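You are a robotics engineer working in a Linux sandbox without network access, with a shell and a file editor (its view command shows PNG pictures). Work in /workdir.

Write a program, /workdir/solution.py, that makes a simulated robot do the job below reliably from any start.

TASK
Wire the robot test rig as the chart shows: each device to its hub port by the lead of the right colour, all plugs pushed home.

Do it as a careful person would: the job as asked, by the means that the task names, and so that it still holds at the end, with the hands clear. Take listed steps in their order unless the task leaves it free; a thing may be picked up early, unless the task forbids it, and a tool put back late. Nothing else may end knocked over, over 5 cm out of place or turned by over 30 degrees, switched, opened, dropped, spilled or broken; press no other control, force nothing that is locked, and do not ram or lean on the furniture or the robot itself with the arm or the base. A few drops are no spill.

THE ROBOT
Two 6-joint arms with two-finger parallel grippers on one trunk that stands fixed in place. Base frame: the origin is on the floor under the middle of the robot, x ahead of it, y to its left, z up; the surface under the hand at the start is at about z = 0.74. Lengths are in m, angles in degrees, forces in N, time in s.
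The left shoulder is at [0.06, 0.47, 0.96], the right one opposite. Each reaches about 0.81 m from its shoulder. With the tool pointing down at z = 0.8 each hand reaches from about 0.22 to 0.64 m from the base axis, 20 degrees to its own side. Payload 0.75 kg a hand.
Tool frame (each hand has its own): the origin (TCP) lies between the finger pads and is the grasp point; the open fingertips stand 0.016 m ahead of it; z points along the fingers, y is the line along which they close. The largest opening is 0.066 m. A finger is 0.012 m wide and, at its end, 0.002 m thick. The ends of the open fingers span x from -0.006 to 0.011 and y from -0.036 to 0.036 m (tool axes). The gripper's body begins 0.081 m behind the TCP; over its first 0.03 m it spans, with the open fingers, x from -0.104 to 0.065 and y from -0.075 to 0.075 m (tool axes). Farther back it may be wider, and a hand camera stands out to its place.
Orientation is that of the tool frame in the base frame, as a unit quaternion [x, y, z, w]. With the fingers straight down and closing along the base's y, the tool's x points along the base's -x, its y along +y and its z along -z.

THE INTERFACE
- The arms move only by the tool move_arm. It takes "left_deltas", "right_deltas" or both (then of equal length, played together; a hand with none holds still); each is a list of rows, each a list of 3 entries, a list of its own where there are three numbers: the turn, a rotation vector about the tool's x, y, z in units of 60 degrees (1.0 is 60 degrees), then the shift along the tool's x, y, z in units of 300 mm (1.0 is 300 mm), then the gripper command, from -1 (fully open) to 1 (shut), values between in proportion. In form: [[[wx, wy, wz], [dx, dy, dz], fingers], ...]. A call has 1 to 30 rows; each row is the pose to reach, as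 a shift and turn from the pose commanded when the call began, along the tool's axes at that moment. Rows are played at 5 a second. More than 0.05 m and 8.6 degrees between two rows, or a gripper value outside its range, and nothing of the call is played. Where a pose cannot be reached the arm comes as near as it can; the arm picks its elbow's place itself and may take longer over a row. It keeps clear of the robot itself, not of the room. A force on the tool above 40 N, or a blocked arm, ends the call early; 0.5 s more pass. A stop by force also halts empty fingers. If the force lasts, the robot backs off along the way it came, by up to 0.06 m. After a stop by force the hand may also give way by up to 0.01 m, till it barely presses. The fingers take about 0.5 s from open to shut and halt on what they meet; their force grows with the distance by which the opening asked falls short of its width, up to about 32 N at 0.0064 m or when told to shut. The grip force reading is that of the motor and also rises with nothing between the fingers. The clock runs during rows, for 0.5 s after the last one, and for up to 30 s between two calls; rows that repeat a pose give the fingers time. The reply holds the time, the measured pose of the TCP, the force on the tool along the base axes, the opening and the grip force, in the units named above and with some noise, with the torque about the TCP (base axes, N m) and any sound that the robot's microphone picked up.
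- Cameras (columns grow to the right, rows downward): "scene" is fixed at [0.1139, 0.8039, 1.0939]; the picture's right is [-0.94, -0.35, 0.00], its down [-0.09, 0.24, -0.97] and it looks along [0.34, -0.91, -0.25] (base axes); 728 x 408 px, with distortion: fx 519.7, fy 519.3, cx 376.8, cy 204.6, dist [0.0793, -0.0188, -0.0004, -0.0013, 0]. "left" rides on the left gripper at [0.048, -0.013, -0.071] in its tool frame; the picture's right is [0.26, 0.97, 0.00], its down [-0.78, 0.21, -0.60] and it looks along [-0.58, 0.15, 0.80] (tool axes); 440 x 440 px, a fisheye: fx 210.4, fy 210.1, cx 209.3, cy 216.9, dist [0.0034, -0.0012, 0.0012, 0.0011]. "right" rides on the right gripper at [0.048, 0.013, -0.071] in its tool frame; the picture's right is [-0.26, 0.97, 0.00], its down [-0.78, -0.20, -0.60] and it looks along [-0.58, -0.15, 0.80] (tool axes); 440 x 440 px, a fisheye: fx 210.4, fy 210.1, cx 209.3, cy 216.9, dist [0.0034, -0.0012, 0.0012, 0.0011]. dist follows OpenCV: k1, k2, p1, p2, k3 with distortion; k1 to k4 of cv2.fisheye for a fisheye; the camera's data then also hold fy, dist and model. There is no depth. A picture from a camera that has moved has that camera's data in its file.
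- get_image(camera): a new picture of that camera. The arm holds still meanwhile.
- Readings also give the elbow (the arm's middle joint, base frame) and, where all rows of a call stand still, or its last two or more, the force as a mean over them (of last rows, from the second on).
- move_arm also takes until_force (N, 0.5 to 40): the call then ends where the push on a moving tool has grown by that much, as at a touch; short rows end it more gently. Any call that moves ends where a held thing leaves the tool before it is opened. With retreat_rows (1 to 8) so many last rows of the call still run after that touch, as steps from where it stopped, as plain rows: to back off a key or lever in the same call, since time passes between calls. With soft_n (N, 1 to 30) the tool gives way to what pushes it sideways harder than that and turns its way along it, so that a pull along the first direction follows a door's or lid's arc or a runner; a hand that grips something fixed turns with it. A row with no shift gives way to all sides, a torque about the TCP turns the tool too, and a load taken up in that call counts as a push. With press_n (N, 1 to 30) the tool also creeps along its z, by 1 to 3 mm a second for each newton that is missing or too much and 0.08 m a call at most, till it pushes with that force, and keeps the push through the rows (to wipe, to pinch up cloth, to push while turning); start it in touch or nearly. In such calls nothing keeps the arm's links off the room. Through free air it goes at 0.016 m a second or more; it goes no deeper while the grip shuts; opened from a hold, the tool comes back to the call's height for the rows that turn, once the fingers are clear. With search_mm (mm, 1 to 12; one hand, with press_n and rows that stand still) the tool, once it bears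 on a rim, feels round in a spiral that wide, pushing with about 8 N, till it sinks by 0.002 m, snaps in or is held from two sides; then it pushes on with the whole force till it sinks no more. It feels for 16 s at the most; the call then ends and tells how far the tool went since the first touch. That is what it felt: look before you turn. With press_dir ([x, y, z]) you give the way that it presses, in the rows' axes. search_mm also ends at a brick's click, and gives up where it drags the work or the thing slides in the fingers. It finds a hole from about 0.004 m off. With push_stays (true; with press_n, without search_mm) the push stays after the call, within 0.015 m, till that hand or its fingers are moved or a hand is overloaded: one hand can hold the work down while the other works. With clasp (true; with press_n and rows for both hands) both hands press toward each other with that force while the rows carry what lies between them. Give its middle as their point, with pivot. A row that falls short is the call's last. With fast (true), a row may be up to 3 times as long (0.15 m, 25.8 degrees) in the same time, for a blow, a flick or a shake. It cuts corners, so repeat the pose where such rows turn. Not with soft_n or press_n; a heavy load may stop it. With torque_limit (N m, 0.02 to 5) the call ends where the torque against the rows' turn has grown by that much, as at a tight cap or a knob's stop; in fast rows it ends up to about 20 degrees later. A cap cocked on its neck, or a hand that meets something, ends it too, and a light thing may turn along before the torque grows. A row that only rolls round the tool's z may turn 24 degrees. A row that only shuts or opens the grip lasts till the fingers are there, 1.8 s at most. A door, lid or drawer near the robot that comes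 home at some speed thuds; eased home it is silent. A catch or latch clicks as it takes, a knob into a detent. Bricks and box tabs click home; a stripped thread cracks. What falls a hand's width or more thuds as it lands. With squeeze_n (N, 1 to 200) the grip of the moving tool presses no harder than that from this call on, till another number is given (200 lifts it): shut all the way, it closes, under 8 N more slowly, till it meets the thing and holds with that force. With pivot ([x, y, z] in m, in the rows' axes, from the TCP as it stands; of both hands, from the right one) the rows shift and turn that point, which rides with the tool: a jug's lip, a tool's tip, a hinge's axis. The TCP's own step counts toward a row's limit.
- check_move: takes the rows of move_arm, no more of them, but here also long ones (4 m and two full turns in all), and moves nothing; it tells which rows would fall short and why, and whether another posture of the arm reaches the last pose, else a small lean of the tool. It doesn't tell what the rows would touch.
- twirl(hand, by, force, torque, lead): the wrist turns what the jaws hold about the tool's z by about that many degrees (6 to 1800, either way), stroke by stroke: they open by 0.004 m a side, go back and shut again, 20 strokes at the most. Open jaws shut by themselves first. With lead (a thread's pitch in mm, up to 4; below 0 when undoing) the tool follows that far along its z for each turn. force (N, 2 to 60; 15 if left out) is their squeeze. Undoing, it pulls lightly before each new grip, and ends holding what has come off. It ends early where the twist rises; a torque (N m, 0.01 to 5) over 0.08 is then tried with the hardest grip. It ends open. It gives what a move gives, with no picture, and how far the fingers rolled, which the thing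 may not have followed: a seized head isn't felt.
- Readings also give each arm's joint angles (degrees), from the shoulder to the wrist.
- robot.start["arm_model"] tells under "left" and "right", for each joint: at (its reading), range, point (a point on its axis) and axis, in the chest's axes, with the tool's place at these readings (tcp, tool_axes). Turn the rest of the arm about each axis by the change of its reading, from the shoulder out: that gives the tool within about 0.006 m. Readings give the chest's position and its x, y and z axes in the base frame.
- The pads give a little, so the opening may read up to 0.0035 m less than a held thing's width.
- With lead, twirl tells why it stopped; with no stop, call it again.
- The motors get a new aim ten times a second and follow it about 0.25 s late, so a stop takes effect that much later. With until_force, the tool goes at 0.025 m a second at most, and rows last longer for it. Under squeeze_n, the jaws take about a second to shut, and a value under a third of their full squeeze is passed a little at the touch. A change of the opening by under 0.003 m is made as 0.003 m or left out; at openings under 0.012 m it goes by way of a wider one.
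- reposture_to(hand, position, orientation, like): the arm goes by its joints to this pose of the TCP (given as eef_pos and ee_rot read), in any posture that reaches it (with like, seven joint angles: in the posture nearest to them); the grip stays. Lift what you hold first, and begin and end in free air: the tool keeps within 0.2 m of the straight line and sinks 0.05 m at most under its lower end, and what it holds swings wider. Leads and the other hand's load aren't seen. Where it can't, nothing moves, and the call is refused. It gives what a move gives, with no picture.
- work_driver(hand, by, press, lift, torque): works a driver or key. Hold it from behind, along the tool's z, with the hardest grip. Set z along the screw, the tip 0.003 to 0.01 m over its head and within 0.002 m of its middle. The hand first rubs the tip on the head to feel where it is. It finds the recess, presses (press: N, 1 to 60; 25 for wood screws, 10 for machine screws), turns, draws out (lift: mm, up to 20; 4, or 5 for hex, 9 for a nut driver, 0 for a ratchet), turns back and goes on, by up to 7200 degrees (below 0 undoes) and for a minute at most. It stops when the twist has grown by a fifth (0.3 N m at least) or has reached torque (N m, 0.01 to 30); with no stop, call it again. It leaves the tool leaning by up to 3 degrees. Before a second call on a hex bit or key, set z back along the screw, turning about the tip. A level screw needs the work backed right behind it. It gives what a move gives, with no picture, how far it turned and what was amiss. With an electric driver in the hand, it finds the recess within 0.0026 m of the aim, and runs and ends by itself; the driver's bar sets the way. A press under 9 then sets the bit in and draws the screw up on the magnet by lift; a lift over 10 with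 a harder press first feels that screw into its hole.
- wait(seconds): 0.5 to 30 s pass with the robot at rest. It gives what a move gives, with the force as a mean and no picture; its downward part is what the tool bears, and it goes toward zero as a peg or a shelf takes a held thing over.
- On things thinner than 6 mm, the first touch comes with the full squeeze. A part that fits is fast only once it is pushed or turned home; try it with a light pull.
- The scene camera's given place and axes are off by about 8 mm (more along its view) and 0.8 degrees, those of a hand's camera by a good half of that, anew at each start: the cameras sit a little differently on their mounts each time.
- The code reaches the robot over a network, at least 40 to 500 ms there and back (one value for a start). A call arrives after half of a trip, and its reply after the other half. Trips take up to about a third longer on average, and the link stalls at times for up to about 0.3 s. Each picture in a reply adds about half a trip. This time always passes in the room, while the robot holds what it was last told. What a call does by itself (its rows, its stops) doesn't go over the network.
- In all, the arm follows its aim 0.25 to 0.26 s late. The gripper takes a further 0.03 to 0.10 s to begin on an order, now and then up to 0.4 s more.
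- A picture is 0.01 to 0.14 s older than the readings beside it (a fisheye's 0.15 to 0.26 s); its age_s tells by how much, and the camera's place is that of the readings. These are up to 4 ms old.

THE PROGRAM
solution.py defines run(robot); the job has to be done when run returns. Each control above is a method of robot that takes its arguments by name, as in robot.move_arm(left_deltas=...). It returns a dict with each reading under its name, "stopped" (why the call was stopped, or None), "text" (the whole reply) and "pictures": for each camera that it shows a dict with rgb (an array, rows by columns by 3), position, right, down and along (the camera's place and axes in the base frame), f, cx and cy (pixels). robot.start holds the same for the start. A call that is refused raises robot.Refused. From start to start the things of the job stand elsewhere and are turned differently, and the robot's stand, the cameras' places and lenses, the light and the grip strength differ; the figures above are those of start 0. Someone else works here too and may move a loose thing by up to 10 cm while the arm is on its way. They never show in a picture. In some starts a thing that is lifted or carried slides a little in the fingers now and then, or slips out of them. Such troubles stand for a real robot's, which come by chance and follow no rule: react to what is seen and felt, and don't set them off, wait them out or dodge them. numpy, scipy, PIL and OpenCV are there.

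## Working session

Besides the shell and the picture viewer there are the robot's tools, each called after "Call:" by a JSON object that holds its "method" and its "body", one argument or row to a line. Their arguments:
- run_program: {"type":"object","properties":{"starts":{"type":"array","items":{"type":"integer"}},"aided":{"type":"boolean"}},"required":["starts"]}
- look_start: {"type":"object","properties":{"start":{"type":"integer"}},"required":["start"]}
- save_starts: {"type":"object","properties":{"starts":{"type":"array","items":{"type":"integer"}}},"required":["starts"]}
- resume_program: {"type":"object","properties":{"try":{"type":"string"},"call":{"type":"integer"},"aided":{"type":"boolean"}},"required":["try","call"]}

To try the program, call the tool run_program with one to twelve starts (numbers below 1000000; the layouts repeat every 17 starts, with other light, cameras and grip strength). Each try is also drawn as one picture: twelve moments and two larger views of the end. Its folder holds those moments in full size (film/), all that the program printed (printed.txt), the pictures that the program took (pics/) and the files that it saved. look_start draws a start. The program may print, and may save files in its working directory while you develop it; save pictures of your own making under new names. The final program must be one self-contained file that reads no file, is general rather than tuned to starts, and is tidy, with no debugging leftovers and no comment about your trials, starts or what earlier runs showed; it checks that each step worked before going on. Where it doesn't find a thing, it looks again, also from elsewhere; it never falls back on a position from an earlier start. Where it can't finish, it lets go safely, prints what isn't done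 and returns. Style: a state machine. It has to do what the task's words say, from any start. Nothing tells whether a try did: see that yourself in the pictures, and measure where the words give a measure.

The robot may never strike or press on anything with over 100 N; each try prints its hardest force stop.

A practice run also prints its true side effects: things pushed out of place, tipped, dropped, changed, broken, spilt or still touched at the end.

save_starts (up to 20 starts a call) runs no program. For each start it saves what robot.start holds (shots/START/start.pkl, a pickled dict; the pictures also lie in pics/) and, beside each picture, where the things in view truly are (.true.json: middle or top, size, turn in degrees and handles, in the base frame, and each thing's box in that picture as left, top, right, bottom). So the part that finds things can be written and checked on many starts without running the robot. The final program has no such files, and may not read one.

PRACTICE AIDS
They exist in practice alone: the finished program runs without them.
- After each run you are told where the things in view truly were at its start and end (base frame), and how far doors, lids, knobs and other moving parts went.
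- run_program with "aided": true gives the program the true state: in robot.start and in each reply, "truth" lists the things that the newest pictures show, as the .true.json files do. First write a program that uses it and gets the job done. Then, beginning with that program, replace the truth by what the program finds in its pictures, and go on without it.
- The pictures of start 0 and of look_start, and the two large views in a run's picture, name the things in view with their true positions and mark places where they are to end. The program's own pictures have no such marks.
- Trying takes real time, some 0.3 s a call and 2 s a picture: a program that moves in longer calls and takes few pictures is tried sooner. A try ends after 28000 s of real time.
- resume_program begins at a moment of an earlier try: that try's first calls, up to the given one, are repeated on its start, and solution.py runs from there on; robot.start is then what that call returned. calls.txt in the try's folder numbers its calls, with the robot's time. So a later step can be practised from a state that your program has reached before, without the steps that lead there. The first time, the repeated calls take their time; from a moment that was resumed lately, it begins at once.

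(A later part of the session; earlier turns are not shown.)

Call:
{"method": "run_program", "body": {
  "starts": [210,211,212,213,214,215,216,217,218,219,220,221]
}}

```text
start 210: the program ran to its end; ended at 961 s after 621 calls; force stops 0; side effects: none; picture: runs/041_start210/film.png
truly, at the start (base frame, m): red lead middle [0.389, 0.204, 0.744]; red plug middle [0.501, 0.213, 0.747], turned -99.0 degrees; red plug middle [0.482, 0.154, 0.747], turned -100.0 degrees; yellow lead middle [0.36, 0.265, 0.744]; yellow plug middle [0.433, 0.344, 0.747], turned -57.0 degrees; yellow plug middle [0.466, 0.292, 0.747], turned -62.0 degrees; white lead middle [0.349, 0.105, 0.743]; white plug middle [0.46, 0.102, 0.747], turned -108.0 degrees; white plug middle [0.441, 0.043, 0.747], turned -108.0 degrees; orange lead middle [0.393, -0.056, 0.743]; orange plug middle [0.495, -0.015, 0.747], turned -85.0 degrees; orange plug middle [0.501, -0.077, 0.747], turned -85.0 degrees; blue lead middle [0.405, -0.301, 0.743]; blue plug middle [0.512, -0.285, 0.747], turned -98.0 degrees; blue plug middle [0.504, -0.346, 0.747], turned -98.0 degrees; black lead middle [0.404, -0.212, 0.743]
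truly, at the end (base frame, m): red lead middle [0.463, 0.197, 0.77]; red plug middle [0.525, 0.334, 0.778], turned -87.0 degrees; red plug middle [0.525, 0.1, 0.778], turned -90.0 degrees; yellow lead middle [0.453, 0.173, 0.779]; yellow plug middle [0.525, 0.255, 0.778], turned -90.0 degrees; yellow plug middle [0.524, 0.062, 0.778], turned -94.0 degrees; white lead middle [0.428, 0.098, 0.759]; white plug middle [0.527, 0.175, 0.778], turned -90.0 degrees; white plug middle [0.527, 0.02, 0.778], turned -91.0 degrees; orange lead middle [0.428, -0.098, 0.759]; orange plug middle [0.527, -0.02, 0.778], turned -89.0 degrees; orange plug middle [0.527, -0.175, 0.778], turned -90.0 degrees; blue lead middle [0.432, -0.159, 0.762]; blue plug middle [0.524, -0.061, 0.778], turned -88.0 degrees; blue plug middle [0.525, -0.255, 0.778], turned -89.0 degrees; black lead middle [0.441, -0.218, 0.762]

start 211: the program ran to its end; ended at 1008 s after 510 calls; force stops 0; side effects: none; picture: runs/041_start211/film.png
truly, at the start (base frame, m): red lead middle [0.389, 0.201, 0.743]; red plug middle [0.495, 0.176, 0.747], turned -120.0 degrees; red plug middle [0.465, 0.122, 0.747], turned -120.0 degrees; yellow lead middle [0.333, 0.356, 0.743]; yellow plug middle [0.44, 0.338, 0.747], turned -116.0 degrees; yellow plug middle [0.412, 0.282, 0.747], turned -116.0 degrees; white lead middle [0.36, 0.001, 0.743]; white plug middle [0.462, 0.045, 0.747], turned -83.0 degrees; white plug middle [0.469, -0.017, 0.747], turned -83.0 degrees; orange lead middle [0.323, -0.172, 0.745]; orange plug middle [0.412, -0.102, 0.747], turned -69.0 degrees; orange plug middle [0.427, -0.154, 0.747], turned -63.0 degrees; blue lead middle [0.266, -0.308, 0.743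]; blue plug middle [0.375, -0.313, 0.747], turned -109.0 degrees; blue plug middle [0.355, -0.371, 0.747], turned -109.0 degrees; black lead middle [0.378, -0.244, 0.744]
truly, at the end (base frame, m): red lead middle [0.441, 0.168, 0.762]; red plug middle [0.525, 0.285, 0.778], turned -90.0 degrees; red plug middle [0.525, 0.05, 0.778], turned -91.0 degrees; yellow lead middle [0.44, 0.107, 0.773]; yellow plug middle [0.524, 0.011, 0.778], turned -93.0 degrees; yellow plug middle [0.524, 0.205, 0.778], turned -91.0 degrees; white lead middle [0.428, 0.048, 0.759]; white plug middle [0.527, 0.125, 0.778], turned -90.0 degrees; white plug middle [0.527, -0.03, 0.778], turned -91.0 degrees; orange lead middle [0.428, -0.148, 0.761]; orange plug middle [0.527, -0.07, 0.778], turned -90.0 degrees; orange plug middle [0.527, -0.225, 0.778], turned -90.0 degrees; blue lead middle [0.432, -0.207, 0.764]; blue plug middle [0.525, -0.305, 0.778], turned -90.0 degrees; black lead middle [0.444, -0.262, 0.763]; black plug middle [0.525, -0.15, 0.778], turned -128.0 degrees

start 212: the program ran to its end; ended at 873 s after 538 calls; force stops 0; side effects: none; picture: runs/041_start212/film.png
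truly, at the start (base frame, m): red lead middle [0.351, 0.205, 0.743]; red plug middle [0.442, 0.265, 0.747], turned -74.0 degrees; red plug middle [0.459, 0.205, 0.747], turned -73.0 degrees; yellow lead middle [0.348, 0.31, 0.743]; yellow plug middle [0.415, 0.395, 0.747], turned -55.0 degrees; yellow plug middle [0.451, 0.345, 0.747], turned -55.0 degrees; white lead middle [0.265, 0.152, 0.744]; white plug middle [0.375, 0.157, 0.747], turned -105.0 degrees; white plug middle [0.361, 0.095, 0.747], turned -105.0 degrees; orange lead middle [0.336, -0.045, 0.743]; orange plug middle [0.406, 0.038, 0.747], turned -53.0 degrees; orange plug middle [0.443, -0.011, 0.747], turned -53.0 degrees; blue lead middle [0.297, -0.274, 0.743]; blue plug middle [0.403, -0.252, 0.747], turned -95.0 degrees; blue plug middle [0.397, -0.314, 0.747], turned -95.0 degrees; black lead middle [0.25, -0.17, 0.743]
truly, at the end (base frame, m): red lead middle [0.391, 0.267, 0.763]; red plug middle [0.475, 0.385, 0.778], turned -90.0 degrees; red plug middle [0.475, 0.15, 0.778], turned -90.0 degrees; yellow lead middle [0.382, 0.209, 0.762]; yellow plug middle [0.475, 0.305, 0.778], turned -90.0 degrees; yellow plug middle [0.474, 0.111, 0.778], turned -92.0 degrees; white lead middle [0.378, 0.148, 0.759]; white plug middle [0.477, 0.225, 0.778], turned -90.0 degrees; white plug middle [0.477, 0.07, 0.778], turned -90.0 degrees; orange lead middle [0.378, -0.044, 0.76]; orange plug middle [0.477, 0.03, 0.778], turned -89.0 degrees; orange plug middle [0.477, -0.125, 0.778], turned -90.0 degrees; blue lead middle [0.383, -0.109, 0.76]; blue plug middle [0.474, -0.011, 0.778], turned -88.0 degrees; blue plug middle [0.475, -0.205, 0.778], turned -90.0 degrees; black lead middle [0.391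, -0.168, 0.761]

start 213: the program ran to its end; ended at 959 s after 642 calls; force stops 0; side effects: none; picture: runs/041_start213/film.png
truly, at the start (base frame, m): red lead middle [0.325, 0.195, 0.743]; red plug middle [0.425, 0.238, 0.747], turned -84.0 degrees; red plug middle [0.432, 0.176, 0.747], turned -84.0 degrees; yellow lead middle [0.357, 0.334, 0.743]; yellow plug middle [0.457, 0.376, 0.747], turned -84.0 degrees; yellow plug middle [0.464, 0.314, 0.747], turned -84.0 degrees; white lead middle [0.32, 0.106, 0.743]; white plug middle [0.43, 0.112, 0.747], turned -104.0 degrees; white plug middle [0.416, 0.051, 0.747], turned -104.0 degrees; orange lead middle [0.267, -0.023, 0.743]; orange plug middle [0.373, -0.054, 0.747], turned -123.0 degrees; orange plug middle [0.339, -0.106, 0.747], turned -123.0 degrees; blue lead middle [0.313, -0.299, 0.744]; blue plug middle [0.416, -0.262, 0.747], turned -86.0 degrees; blue plug middle [0.419, -0.324, 0.747], turned -87.0 degrees; black lead middle [0.354, -0.234, 0.743]
truly, at the end (base frame, m): red lead middle [0.391, 0.217, 0.764]; red plug middle [0.475, 0.335, 0.778], turned -90.0 degrees; red plug middle [0.475, 0.1, 0.778], turned -90.0 degrees; yellow lead middle [0.382, 0.159, 0.762]; yellow plug middle [0.475, 0.255, 0.778], turned -90.0 degrees; yellow plug middle [0.474, 0.06, 0.778], turned -91.0 degrees; white lead middle [0.378, 0.098, 0.76]; white plug middle [0.477, 0.175, 0.778], turned -90.0 degrees; white plug middle [0.477, 0.02, 0.778], turned -91.0 degrees; orange lead middle [0.378, -0.099, 0.761]; orange plug middle [0.477, -0.02, 0.778], turned -90.0 degrees; orange plug middle [0.477, -0.175, 0.778], turned -90.0 degrees; blue lead middle [0.381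, -0.159, 0.765]; blue plug middle [0.474, -0.061, 0.778], turned -87.0 degrees; black lead middle [0.391, -0.217, 0.766]; black plug middle [0.475, -0.1, 0.778], turned -89.0 degrees

start 214: the program ran to its end; ended at 1008 s after 563 calls; force stops 0; side effects: none; picture: runs/041_start214/film.png
truly, at the start (base frame, m): red lead middle [0.27, 0.223, 0.743]; red plug middle [0.371, 0.264, 0.747], turned -85.0 degrees; red plug middle [0.376, 0.202, 0.747], turned -85.0 degrees; yellow lead middle [0.358, 0.417, 0.743]; yellow plug middle [0.465, 0.399, 0.747], turned -116.0 degrees; yellow plug middle [0.438, 0.343, 0.747], turned -116.0 degrees; white lead middle [0.397, 0.198, 0.743]; white plug middle [0.498, 0.243, 0.747], turned -83.0 degrees; white plug middle [0.506, 0.181, 0.747], turned -83.0 degrees; orange lead middle [0.346, -0.075, 0.744]; orange plug middle [0.418, 0.014, 0.747], turned -54.0 degrees; orange plug middle [0.446, -0.039, 0.747], turned -52.0 degrees; blue lead middle [0.394, -0.365, 0.743]; blue plug middle [0.458, -0.278, 0.747], turned -53.0 degrees; blue plug middle [0.496, -0.327, 0.747], turned -53.0 degrees; black lead middle [0.335, -0.152, 0.744]
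truly, at the end (base frame, m): red lead middle [0.441, 0.267, 0.762]; red plug middle [0.525, 0.385, 0.778], turned -90.0 degrees; red plug middle [0.525, 0.15, 0.778], turned -90.0 degrees; yellow lead middle [0.433, 0.206, 0.762]; yellow plug middle [0.525, 0.305, 0.778], turned -90.0 degrees; yellow plug middle [0.525, 0.11, 0.778], turned -90.0 degrees; white lead middle [0.428, 0.147, 0.759]; white plug middle [0.527, 0.225, 0.778], turned -90.0 degrees; white plug middle [0.527, 0.07, 0.778], turned -90.0 degrees; orange lead middle [0.447, -0.047, 0.761]; orange plug middle [0.527, 0.03, 0.778], turned -89.0 degrees; orange plug middle [0.527, -0.125, 0.778], turned -91.0 degrees; blue lead middle [0.433, -0.109, 0.761]; blue plug middle [0.524, -0.011, 0.778], turned -87.0 degrees; blue plug middle [0.525, -0.205, 0.778], turned -89.0 degrees; black lead middle [0.444, -0.158, 0.761]

start 215: the program ran to its end; ended at 916 s after 573 calls; force stops 0; side effects: none; picture: runs/041_start215/film.png
truly, at the start (base frame, m): red lead middle [0.264, 0.128, 0.743]; red plug middle [0.365, 0.168, 0.747], turned -85.0 degrees; red plug middle [0.371, 0.107, 0.747], turned -85.0 degrees; yellow lead middle [0.397, 0.263, 0.743]; yellow plug middle [0.482, 0.331, 0.747], turned -68.0 degrees; yellow plug middle [0.505, 0.273, 0.747], turned -68.0 degrees; white lead middle [0.358, 0.084, 0.743]; white plug middle [0.471, 0.106, 0.747], turned -120.0 degrees; white plug middle [0.44, 0.053, 0.747], turned -120.0 degrees; orange lead middle [0.403, -0.197, 0.743]; orange plug middle [0.474, -0.112, 0.747], turned -56.0 degrees; orange plug middle [0.509, -0.164, 0.747], turned -56.0 degrees; blue lead middle [0.405, -0.424, 0.743];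 blue plug middle [0.505, -0.381, 0.747], turned -83.0 degrees; blue plug middle [0.512, -0.443, 0.747], turned -83.0 degrees; black lead middle [0.32, -0.319, 0.743]
truly, at the end (base frame, m): red lead middle [0.441, 0.169, 0.76]; red plug middle [0.525, 0.285, 0.778], turned -90.0 degrees; red plug middle [0.524, 0.051, 0.778], turned -93.0 degrees; yellow lead middle [0.434, 0.107, 0.76]; yellow plug middle [0.525, 0.205, 0.778], turned -90.0 degrees; yellow plug middle [0.525, 0.01, 0.778], turned -92.0 degrees; white lead middle [0.436, 0.027, 0.762]; white plug middle [0.527, 0.125, 0.778], turned -90.0 degrees; white plug middle [0.527, -0.03, 0.778], turned -91.0 degrees; orange lead middle [0.428, -0.148, 0.759]; orange plug middle [0.527, -0.07, 0.778], turned -89.0 degrees; orange plug middle [0.527, -0.225, 0.778], turned -90.0 degrees; blue lead middle [0.433, -0.208, 0.763]; blue plug middle [0.525, -0.111, 0.778], turned -89.0 degrees; blue plug middle [0.524, -0.305, 0.779], turned -89.0 degrees; black lead middle [0.441, -0.267, 0.763]

start 216: the program ran to its end; ended at 962 s after 600 calls; force stops 0; side effects: none; picture: runs/041_start216/film.png
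truly, at the start (base frame, m): red lead middle [0.255, 0.247, 0.743]; red plug middle [0.353, 0.295, 0.747], turned -81.0 degrees; red plug middle [0.363, 0.234, 0.747], turned -81.0 degrees; yellow lead middle [0.331, 0.373, 0.743]; yellow plug middle [0.439, 0.388, 0.747], turned -98.0 degrees; yellow plug middle [0.43, 0.327, 0.747], turned -98.0 degrees; white lead middle [0.316, 0.055, 0.744]; white plug middle [0.397, 0.129, 0.747], turned -64.0 degrees; white plug middle [0.426, 0.074, 0.747], turned -65.0 degrees; orange lead middle [0.251, -0.013, 0.743]; orange plug middle [0.336, 0.058, 0.747], turned -68.0 degrees; orange plug middle [0.361, 0.002, 0.747], turned -65.0 degrees; blue lead middle [0.302, -0.314, 0.743]; blue plug middle [0.381, -0.24, 0.747], turned -63.0 degrees; blue plug middle [0.409, -0.295, 0.747], turned -63.0 degrees; black lead middle [0.282, -0.069, 0.745]
truly, at the end (base frame, m): red lead middle [0.391, 0.268, 0.762]; red plug middle [0.475, 0.385, 0.778], turned -90.0 degrees; red plug middle [0.475, 0.15, 0.778], turned -90.0 degrees; yellow lead middle [0.383, 0.207, 0.761]; yellow plug middle [0.475, 0.305, 0.778], turned -90.0 degrees; yellow plug middle [0.475, 0.11, 0.778], turned -90.0 degrees; white lead middle [0.378, 0.148, 0.759]; white plug middle [0.477, 0.225, 0.778], turned -90.0 degrees; white plug middle [0.477, 0.07, 0.778], turned -90.0 degrees; orange lead middle [0.379, -0.043, 0.759]; orange plug middle [0.477, 0.03, 0.778], turned -90.0 degrees; orange plug middle [0.477, -0.125, 0.778], turned -90.0 degrees; blue lead middle [0.383, -0.107, 0.762]; blue plug middle [0.475, -0.01, 0.778], turned -90.0 degrees; blue plug middle [0.475, -0.205, 0.778], turned -89.0 degrees; black lead middle [0.391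, -0.168, 0.763]

start 217: the program ran to its end; ended at 903 s after 526 calls; force stops 0; side effects: none; picture: runs/041_start217/film.png
truly, at the start (base frame, m): red lead middle [0.306, 0.3, 0.743]; red plug middle [0.4, 0.354, 0.747], turned -77.0 degrees; red plug middle [0.415, 0.294, 0.747], turned -77.0 degrees; yellow lead middle [0.275, 0.427, 0.743]; yellow plug middle [0.38, 0.453, 0.747], turned -93.0 degrees; yellow plug middle [0.377, 0.391, 0.747], turned -93.0 degrees; white lead middle [0.339, 0.192, 0.743]; white plug middle [0.442, 0.233, 0.747], turned -85.0 degrees; white plug middle [0.447, 0.172, 0.747], turned -85.0 degrees; orange lead middle [0.372, 0.008, 0.743]; orange plug middle [0.451, 0.086, 0.747], turned -62.0 degrees; orange plug middle [0.48, 0.031, 0.747], turned -62.0 degrees; blue lead middle [0.279, -0.243, 0.743]; blue plug middle [0.383, -0.211, 0.747], turned -90.0 degrees; blue plug middle [0.384, -0.273, 0.747], turned -90.0 degrees; black lead middle [0.336, -0.12, 0.743]
truly, at the end (base frame, m): red lead middle [0.441, 0.317, 0.763]; red plug middle [0.525, 0.435, 0.778], turned -89.0 degrees; red plug middle [0.525, 0.2, 0.778], turned -91.0 degrees; yellow lead middle [0.432, 0.258, 0.762]; yellow plug middle [0.525, 0.355, 0.778], turned -90.0 degrees; yellow plug middle [0.525, 0.16, 0.778], turned -91.0 degrees; white lead middle [0.428, 0.198, 0.759]; white plug middle [0.527, 0.275, 0.778], turned -90.0 degrees; white plug middle [0.527, 0.12, 0.778], turned -90.0 degrees; orange lead middle [0.428, 0.003, 0.759]; orange plug middle [0.527, -0.075, 0.778], turned -90.0 degrees; blue lead middle [0.432, -0.059, 0.763]; blue plug middle [0.524, 0.039, 0.778], turned -86.0 degrees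; blue plug middle [0.525, -0.155, 0.778], turned -90.0 degrees; black lead middle [0.441, -0.117, 0.763]; black plug middle [0.524, -0.001, 0.778], turned -87.0 degrees

start 218: the program ran to its end; ended at 1062 s after 672 calls; force stops 0; side effects: none; picture: runs/041_start218/film.png
truly, at the start (base frame, m): red lead middle [0.35, 0.166, 0.743]; red plug middle [0.459, 0.158, 0.747], turned -111.0 degrees; red plug middle [0.437, 0.1, 0.747], turned -111.0 degrees; yellow lead middle [0.398, 0.359, 0.743]; yellow plug middle [0.5, 0.322, 0.747], turned -126.0 degrees; yellow plug middle [0.463, 0.272, 0.747], turned -126.0 degrees; white lead middle [0.357, -0.053, 0.743]; white plug middle [0.447, 0.012, 0.747], turned -70.0 degrees; white plug middle [0.468, -0.046, 0.747], turned -70.0 degrees; orange lead middle [0.386, -0.179, 0.749]; orange plug middle [0.472, -0.112, 0.747], turned -68.0 degrees; orange plug middle [0.496, -0.17, 0.747], turned -68.0 degrees; blue lead middle [0.401, -0.426, 0.743]; blue plug middle [0.476, -0.348, 0.747], turned -61.0 degrees; blue plug middle [0.507, -0.402, 0.747], turned -61.0 degrees; black lead middle [0.317, -0.216, 0.743]
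truly, at the end (base frame, m): red lead middle [0.441, 0.168, 0.761]; red plug middle [0.525, 0.285, 0.778], turned -90.0 degrees; red plug middle [0.525, 0.05, 0.778], turned -92.0 degrees; yellow lead middle [0.433, 0.11, 0.761]; yellow plug middle [0.525, 0.205, 0.778], turned -91.0 degrees; yellow plug middle [0.524, 0.011, 0.778], turned -93.0 degrees; white lead middle [0.428, 0.048, 0.758]; white plug middle [0.527, 0.125, 0.778], turned -90.0 degrees; white plug middle [0.527, -0.03, 0.778], turned -90.0 degrees; orange lead middle [0.433, -0.163, 0.767]; orange plug middle [0.527, -0.07, 0.778], turned -89.0 degrees; orange plug middle [0.526, -0.225, 0.778], turned -90.0 degrees; blue lead middle [0.431, -0.206, 0.772]; blue plug middle [0.525, -0.11, 0.778], turned -89.0 degrees; blue plug middle [0.525, -0.305, 0.778], turned -90.0 degrees; black lead middle [0.442, -0.269, 0.759]

start 219: the program ran to its end; ended at 960 s after 542 calls; force stops 0; side effects: none; picture: runs/041_start219/film.png
truly, at the start (base frame, m): red lead middle [0.322, 0.325, 0.743]; red plug middle [0.426, 0.356, 0.747], turned -90.0 degrees; red plug middle [0.426, 0.294, 0.747], turned -90.0 degrees; yellow lead middle [0.34, 0.414, 0.743]; yellow plug middle [0.437, 0.462, 0.747], turned -80.0 degrees; yellow plug middle [0.448, 0.401, 0.747], turned -80.0 degrees; white lead middle [0.37, 0.2, 0.743]; white plug middle [0.476, 0.233, 0.747], turned -89.0 degrees; white plug middle [0.477, 0.171, 0.747], turned -89.0 degrees; orange lead middle [0.36, 0.079, 0.743]; orange plug middle [0.471, 0.082, 0.747], turned -105.0 degrees; orange plug middle [0.455, 0.022, 0.747], turned -105.0 degrees; blue lead middle [0.29, -0.239, 0.743]; blue plug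 middle [0.374, -0.17, 0.747], turned -67.0 degrees; blue plug middle [0.398, -0.227, 0.747], turned -67.0 degrees; black lead middle [0.32, -0.078, 0.743]
truly, at the end (base frame, m): red lead middle [0.441, 0.317, 0.763]; red plug middle [0.525, 0.435, 0.778], turned -90.0 degrees; red plug middle [0.525, 0.2, 0.778], turned -90.0 degrees; yellow lead middle [0.433, 0.257, 0.762]; yellow plug middle [0.525, 0.355, 0.778], turned -90.0 degrees; yellow plug middle [0.525, 0.16, 0.778], turned -90.0 degrees; white lead middle [0.428, 0.198, 0.759]; white plug middle [0.527, 0.275, 0.778], turned -90.0 degrees; white plug middle [0.527, 0.12, 0.778], turned -91.0 degrees; orange lead middle [0.428, 0.003, 0.759]; orange plug middle [0.527, 0.08, 0.778], turned -90.0 degrees; orange plug middle [0.527, -0.075, 0.778], turned -91.0 degrees; blue lead middle [0.432, -0.058, 0.763]; blue plug middle [0.525, 0.04, 0.778], turned -88.0 degrees; blue plug middle [0.525, -0.155, 0.778], turned -90.0 degrees; black lead middle [0.441, -0.117, 0.763]

start 220: the program ran to its end; ended at 1045 s after 598 calls; force stops 0; side effects: none; picture: runs/041_start220/film.png
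truly, at the start (base frame, m): red lead middle [0.256, 0.055, 0.742]; red plug middle [0.33, 0.135, 0.747], turned -59.0 degrees; red plug middle [0.362, 0.082, 0.747], turned -59.0 degrees; yellow lead middle [0.276, 0.297, 0.743]; yellow plug middle [0.368, 0.355, 0.747], turned -74.0 degrees; yellow plug middle [0.385, 0.296, 0.747], turned -74.0 degrees; white lead middle [0.322, 0.082, 0.747]; white plug middle [0.435, 0.078, 0.747], turned -114.0 degrees; white plug middle [0.409, 0.021, 0.747], turned -114.0 degrees; orange lead middle [0.369, -0.046, 0.743]; orange plug middle [0.479, -0.056, 0.747], turned -111.0 degrees; orange plug middle [0.457, -0.114, 0.747], turned -111.0 degrees; blue lead middle [0.399, -0.436, 0.743]; blue plug middle [0.476, -0.359, 0.747], turned -62.0 degrees; blue plug middle [0.505, -0.413, 0.747], turned -62.0 degrees; black lead middle [0.34, -0.251, 0.743]
truly, at the end (base frame, m): red lead middle [0.443, 0.214, 0.76]; red plug middle [0.525, 0.335, 0.778], turned -90.0 degrees; red plug middle [0.525, 0.1, 0.778], turned -90.0 degrees; yellow lead middle [0.433, 0.157, 0.759]; yellow plug middle [0.525, 0.255, 0.778], turned -90.0 degrees; yellow plug middle [0.525, 0.06, 0.778], turned -90.0 degrees; white lead middle [0.447, 0.127, 0.761]; white plug middle [0.527, 0.175, 0.778], turned 90.0 degrees; white plug middle [0.527, 0.02, 0.778], turned 90.0 degrees; orange lead middle [0.428, -0.097, 0.759]; orange plug middle [0.527, -0.02, 0.778], turned -89.0 degrees; orange plug middle [0.527, -0.175, 0.778], turned -90.0 degrees; blue lead middle [0.433, -0.156, 0.762]; blue plug middle [0.525, -0.06, 0.778], turned -90.0 degrees; blue plug middle [0.525, -0.255, 0.778], turned -90.0 degrees; black lead middle [0.442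, -0.216, 0.762]

start 221: the program ran to its end; ended at 894 s after 526 calls; force stops 0; side effects: none; picture: runs/041_start221/film.png
truly, at the start (base frame, m): red lead middle [0.261, 0.168, 0.744]; red plug middle [0.342, 0.242, 0.747], turned -62.0 degrees; red plug middle [0.367, 0.186, 0.747], turned -65.0 degrees; yellow lead middle [0.331, 0.235, 0.743]; yellow plug middle [0.414, 0.305, 0.747], turned -66.0 degrees; yellow plug middle [0.439, 0.249, 0.747], turned -67.0 degrees; white lead middle [0.261, 0.042, 0.744]; white plug middle [0.345, 0.111, 0.747], turned -66.0 degrees; white plug middle [0.372, 0.056, 0.747], turned -70.0 degrees; orange lead middle [0.261, -0.036, 0.743]; orange plug middle [0.371, -0.054, 0.747], turned -116.0 degrees; orange plug middle [0.344, -0.11, 0.747], turned -116.0 degrees; blue lead middle [0.284, -0.368, 0.743]; blue plug middle [0.374, -0.307, 0.747], turned -73.0 degrees; blue plug middle [0.393, -0.367, 0.747], turned -73.0 degrees; black lead middle [0.28, -0.184, 0.743]
truly, at the end (base frame, m): red lead middle [0.391, 0.217, 0.762]; red plug middle [0.475, 0.335, 0.778], turned -90.0 degrees; red plug middle [0.475, 0.1, 0.778], turned -90.0 degrees; yellow lead middle [0.383, 0.157, 0.762]; yellow plug middle [0.475, 0.255, 0.778], turned -90.0 degrees; yellow plug middle [0.475, 0.06, 0.778], turned -90.0 degrees; white lead middle [0.378, 0.097, 0.759]; white plug middle [0.477, 0.175, 0.778], turned -90.0 degrees; white plug middle [0.477, 0.02, 0.778], turned -90.0 degrees; orange lead middle [0.378, -0.097, 0.759]; orange plug middle [0.477, -0.02, 0.778], turned -90.0 degrees; blue lead middle [0.383, -0.157, 0.762]; blue plug middle [0.475, -0.06, 0.778], turned -90.0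 degrees; blue plug middle [0.475, -0.255, 0.778], turned -90.0 degrees; black lead middle [0.391, -0.216, 0.763]; black plug middle [0.475, -0.335, 0.778], turned -90.0 degrees
```

```bash
cd /workdir/dev; wc -c ../runs/041_start*/printed.txt; cat lastb.py; cat last.py; ls ../runs/041_start210 ../runs/041_start210/film; ls ../runs/041_start210/pics | tail -20
```

```text
0 ../runs/041_start210/printed.txt
0 ../runs/041_start211/printed.txt
0 ../runs/041_start212/printed.txt
0 ../runs/041_start213/printed.txt
0 ../runs/041_start214/printed.txt
0 ../runs/041_start215/printed.txt
0 ../runs/041_start216/printed.txt
0 ../runs/041_start217/printed.txt
0 ../runs/041_start218/printed.txt
0 ../runs/041_start219/printed.txt
0 ../runs/041_start220/printed.txt
0 ../runs/041_start221/printed.txt
0 total
"""lastb.py runs: for each run, the latest pictures whose middle shows the black sockets (11 and 5), cropped with the seat outline"""
import sys,glob,json,os,cv2,numpy as np
from replay import *
from PIL import Image
ims=[];lab=[]
for r in sys.argv[1].split(','):
  for d in sorted(glob.glob('/workdir/runs/'+r)):
    fs=sorted(glob.glob(d+'/pics/*.png'),key=lambda f:int(os.path.basename(f).split('_')[0]))
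    def P(f):
        j=json.load(open(f[:-4]+'.json')); j['rgb']=np.array(Image.open(f).convert('RGB')); return Picture(j)
    model=RigModel(); rig=model.search([P(f) for f in fs[:3]])
    for k in (11,5):
        W=rig@pose((-.013,SOCKET_Y[k],SOCKET_Z))
        for f in fs[::-1]:
            if 'scene' in f: continue
            j=json.load(open(f[:-4]+'.json')); c=np.array(j['position'])
            if abs(c[1]-W[1,3])<.062 and .07<W[0,3]-c[0]<.17 and .12<c[2]-W[2,3]<.2:
                p=P(f); q=p.project(W[:3,3],inv(p.pose)); z=3; h=50
                M=np.array([[-z,0,(q[0]+h)*z],[0,-z,(q[1]+h)*z]])
                ims.append(cv2.warpAffine((255*(p.rgb.clip(0,255)/255)**.6).astype(np.uint8),M,(2*h*z,2*h*z),flags=cv2.INTER_CUBIC)); lab.append('%s k%d %s/%s'%(d.split('start')[-1],k,os.path.basename(f)[:-4],os.path.basename(fs[-1]).split('_')[0])); break
grid(ims,'a.png',cols=int(sys.argv[2]) if len(sys.argv)>2 else 6,labels=lab)
"""last.py runs [n] [cols]: montage of the last n right-hand pictures of runs"""
import sys,glob,cv2,numpy as np
runs=sys.argv[1].split(','); n=int(sys.argv[2]) if len(sys.argv)>2 else 6
cols=int(sys.argv[3]) if len(sys.argv)>3 else 3
side=sys.argv[4] if len(sys.argv)>4 else 'right'
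ims=[]
for r in runs:
  for d in sorted(glob.glob('/workdir/runs/%s'%r)):
    fs=sorted(glob.glob(d+'/pics/*%s.png'%side),key=lambda f:int(f.split('/')[-1].split('_')[0]))[-n:]
    for f in fs:
        im=cv2.imread(f)[90:290,50:390]; im=cv2.resize(im,None,fx=1.2,fy=1.2,interpolation=cv2.INTER_CUBIC)
        im=im[::-1,::-1].copy()
        cv2.putText(im,d.split('_')[-1]+' '+f.split('/')[-1][:-4],(5,18),0,0.5,(0,255,255),1); ims.append(im)
while len(ims)%cols: ims.append(np.zeros_like(ims[0]))
cv2.imwrite('/workdir/v/a.png',np.vstack([np.hstack(ims[i:i+cols]) for i in range(0,len(ims),cols)]))
../runs/041_start210:
calls.txt
film
film.png
pics
printed.txt
solution.py

../runs/041_start210/film:
00_0s.png
01_45s.png
02_83s.png
03_122s.png
04_174s.png
05_245s.png
06_306s.png
07_423s.png
08_584s.png
09_723s.png
10_845s.png
11_961s.png
636_left.json
636_left.png
645_left.json
645_left.png
647_left.json
647_left.png
661_left.json
661_left.png
663_left.json
663_left.png
666_left.json
666_left.png
668_left.json
668_left.png
671_right.json
671_right.png
673_right.json
673_right.png
675_right.json
675_right.png
```

View /workdir/runs/041_start211/film.png

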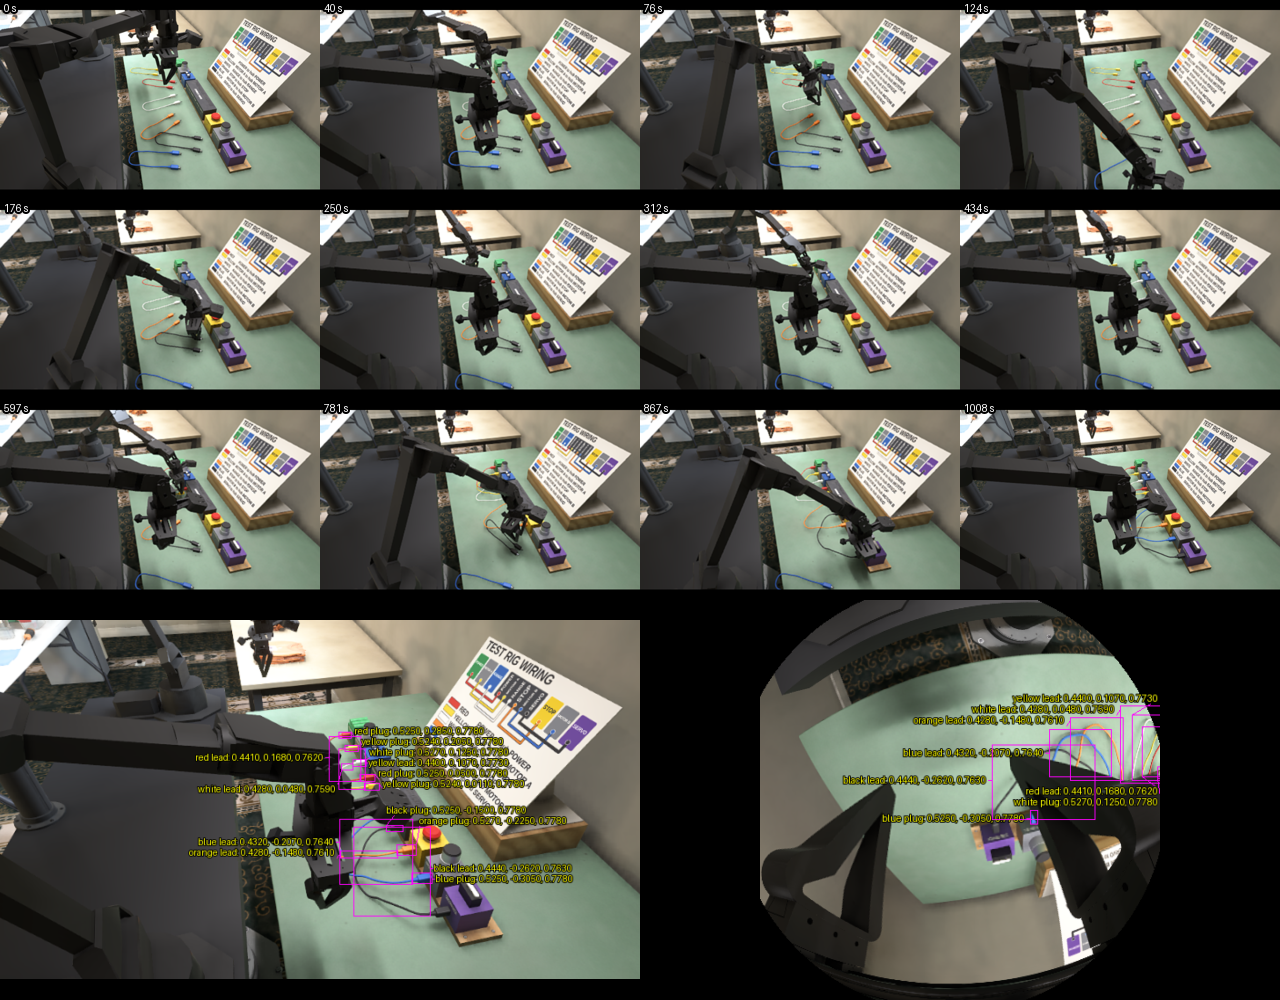

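```bash
cd /workdir/dev; python lastb.py '041_start*' 6; cp ../v/a.png ../v/black41.png
sed -e 's/for k in (11,5):/for k in {"211":(10,),"213":(4,),"217":(9,),"221":(9,3)}[d.split("start")[-1]]:/' lastb.py > lastc.py; python lastc.py '041_start211,041_start213,041_start217,041_start221' 5; cp ../v/a.png ../v/other41.png
```

```text
(no output)
```

View /workdir/v/black41.png

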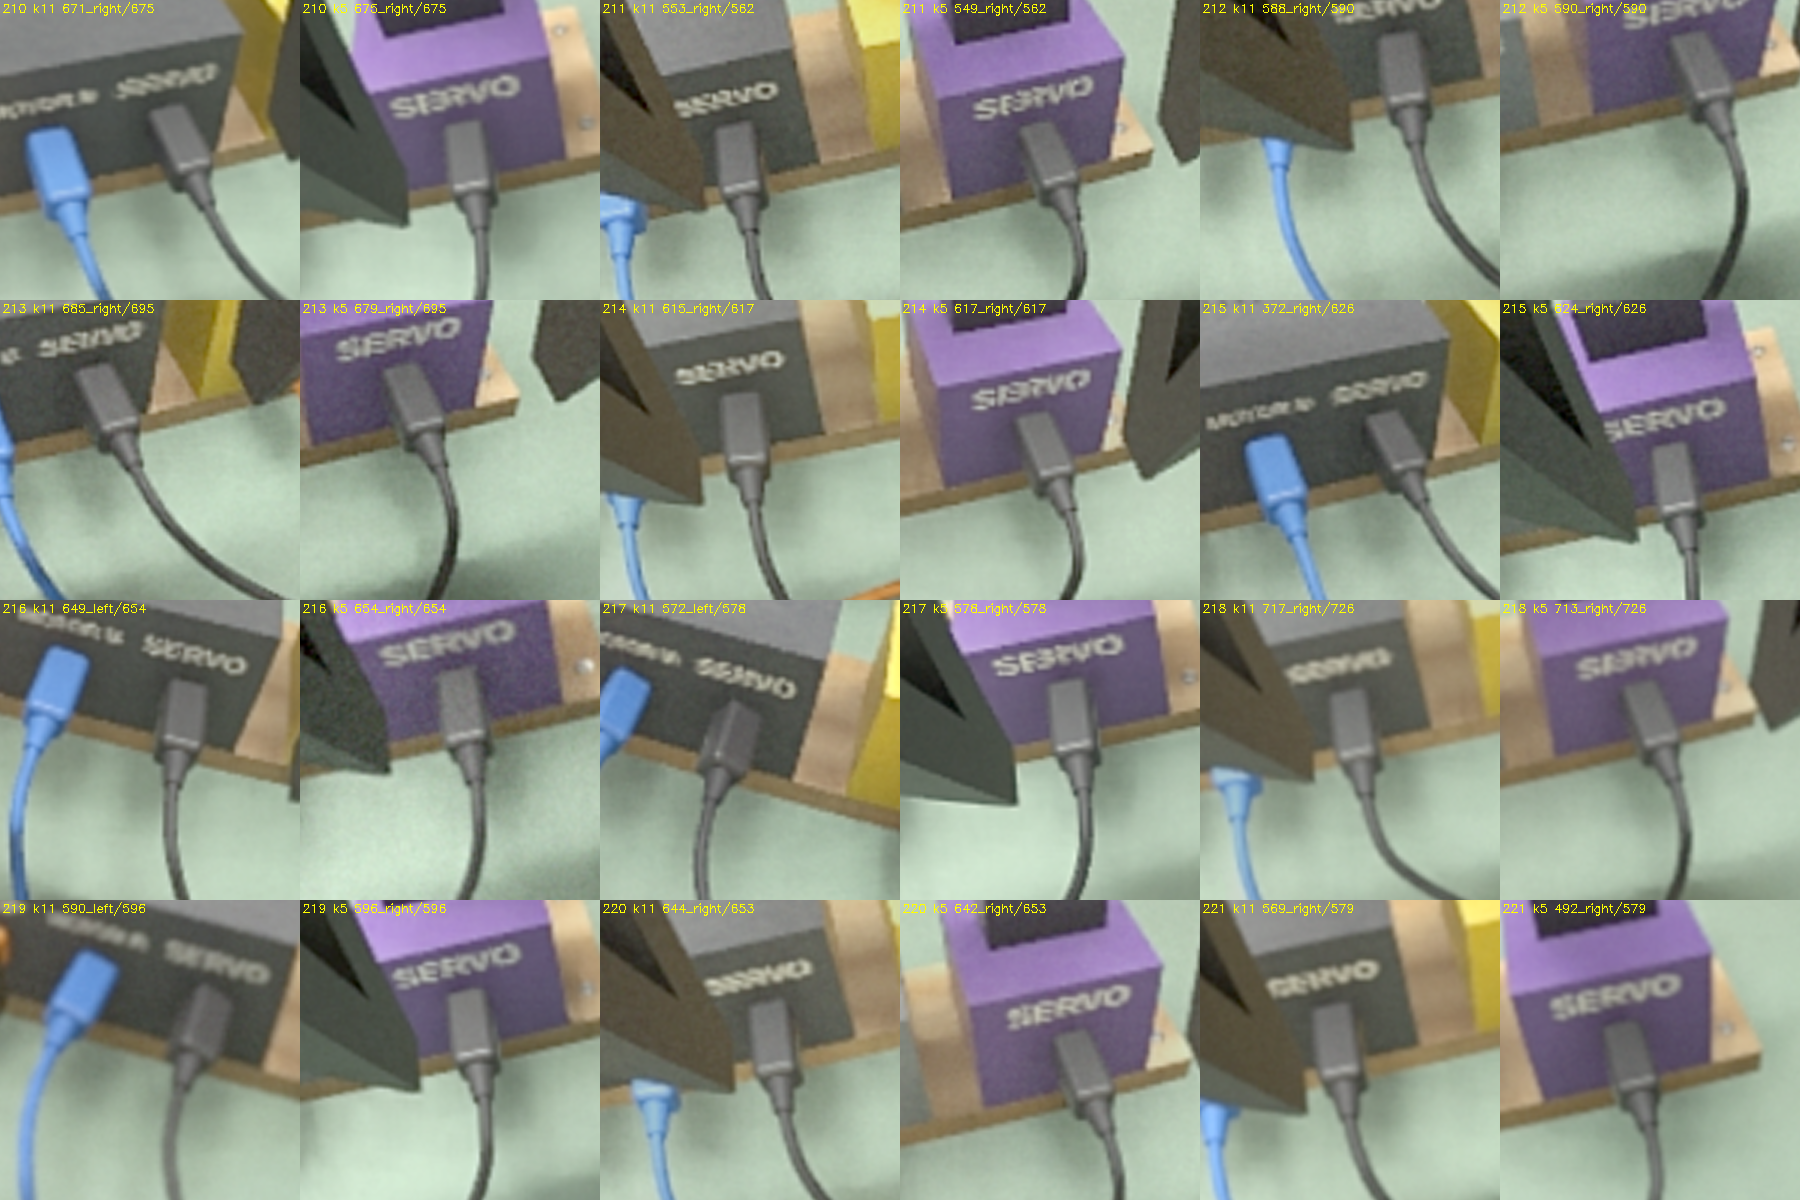

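View /workdir/v/other41.png

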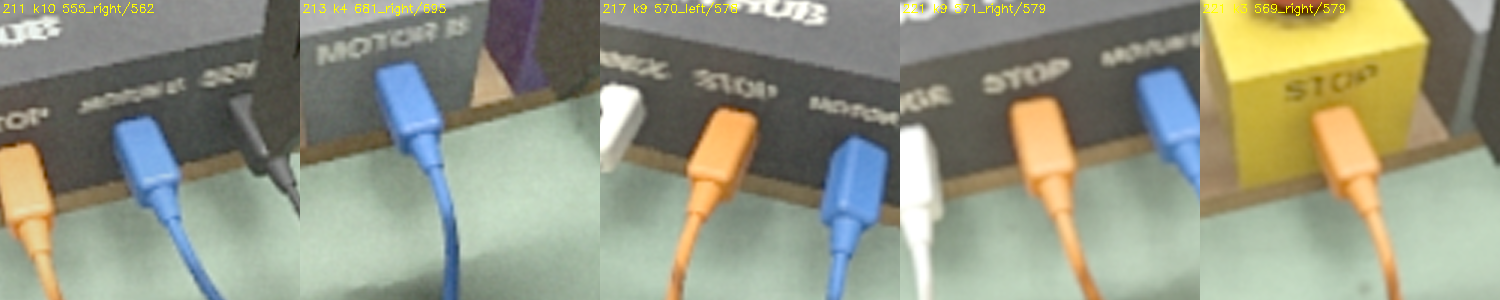

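```bash
cd /workdir/dev; python last.py 041_start215 3 3 right; cp ../v/a.png ../v/r215.png; python last.py 041_start215 3 3 left; python - <<'EOF'
import cv2,numpy as np
cv2.imwrite('/workdir/v/a.png',np.vstack([cv2.imread('/workdir/v/r215.png'),cv2.imread('/workdir/v/a.png')]))
EOF
cmp /workdir/solution.py /workdir/runs/041_start215/solution.py && echo same
```

```text
same
```

View /workdir/v/a.png

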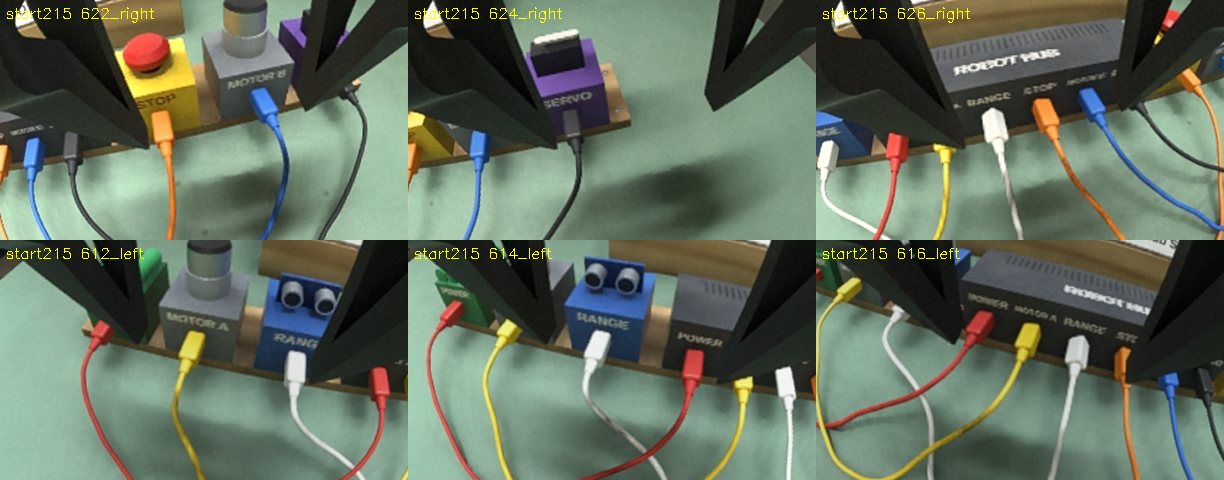

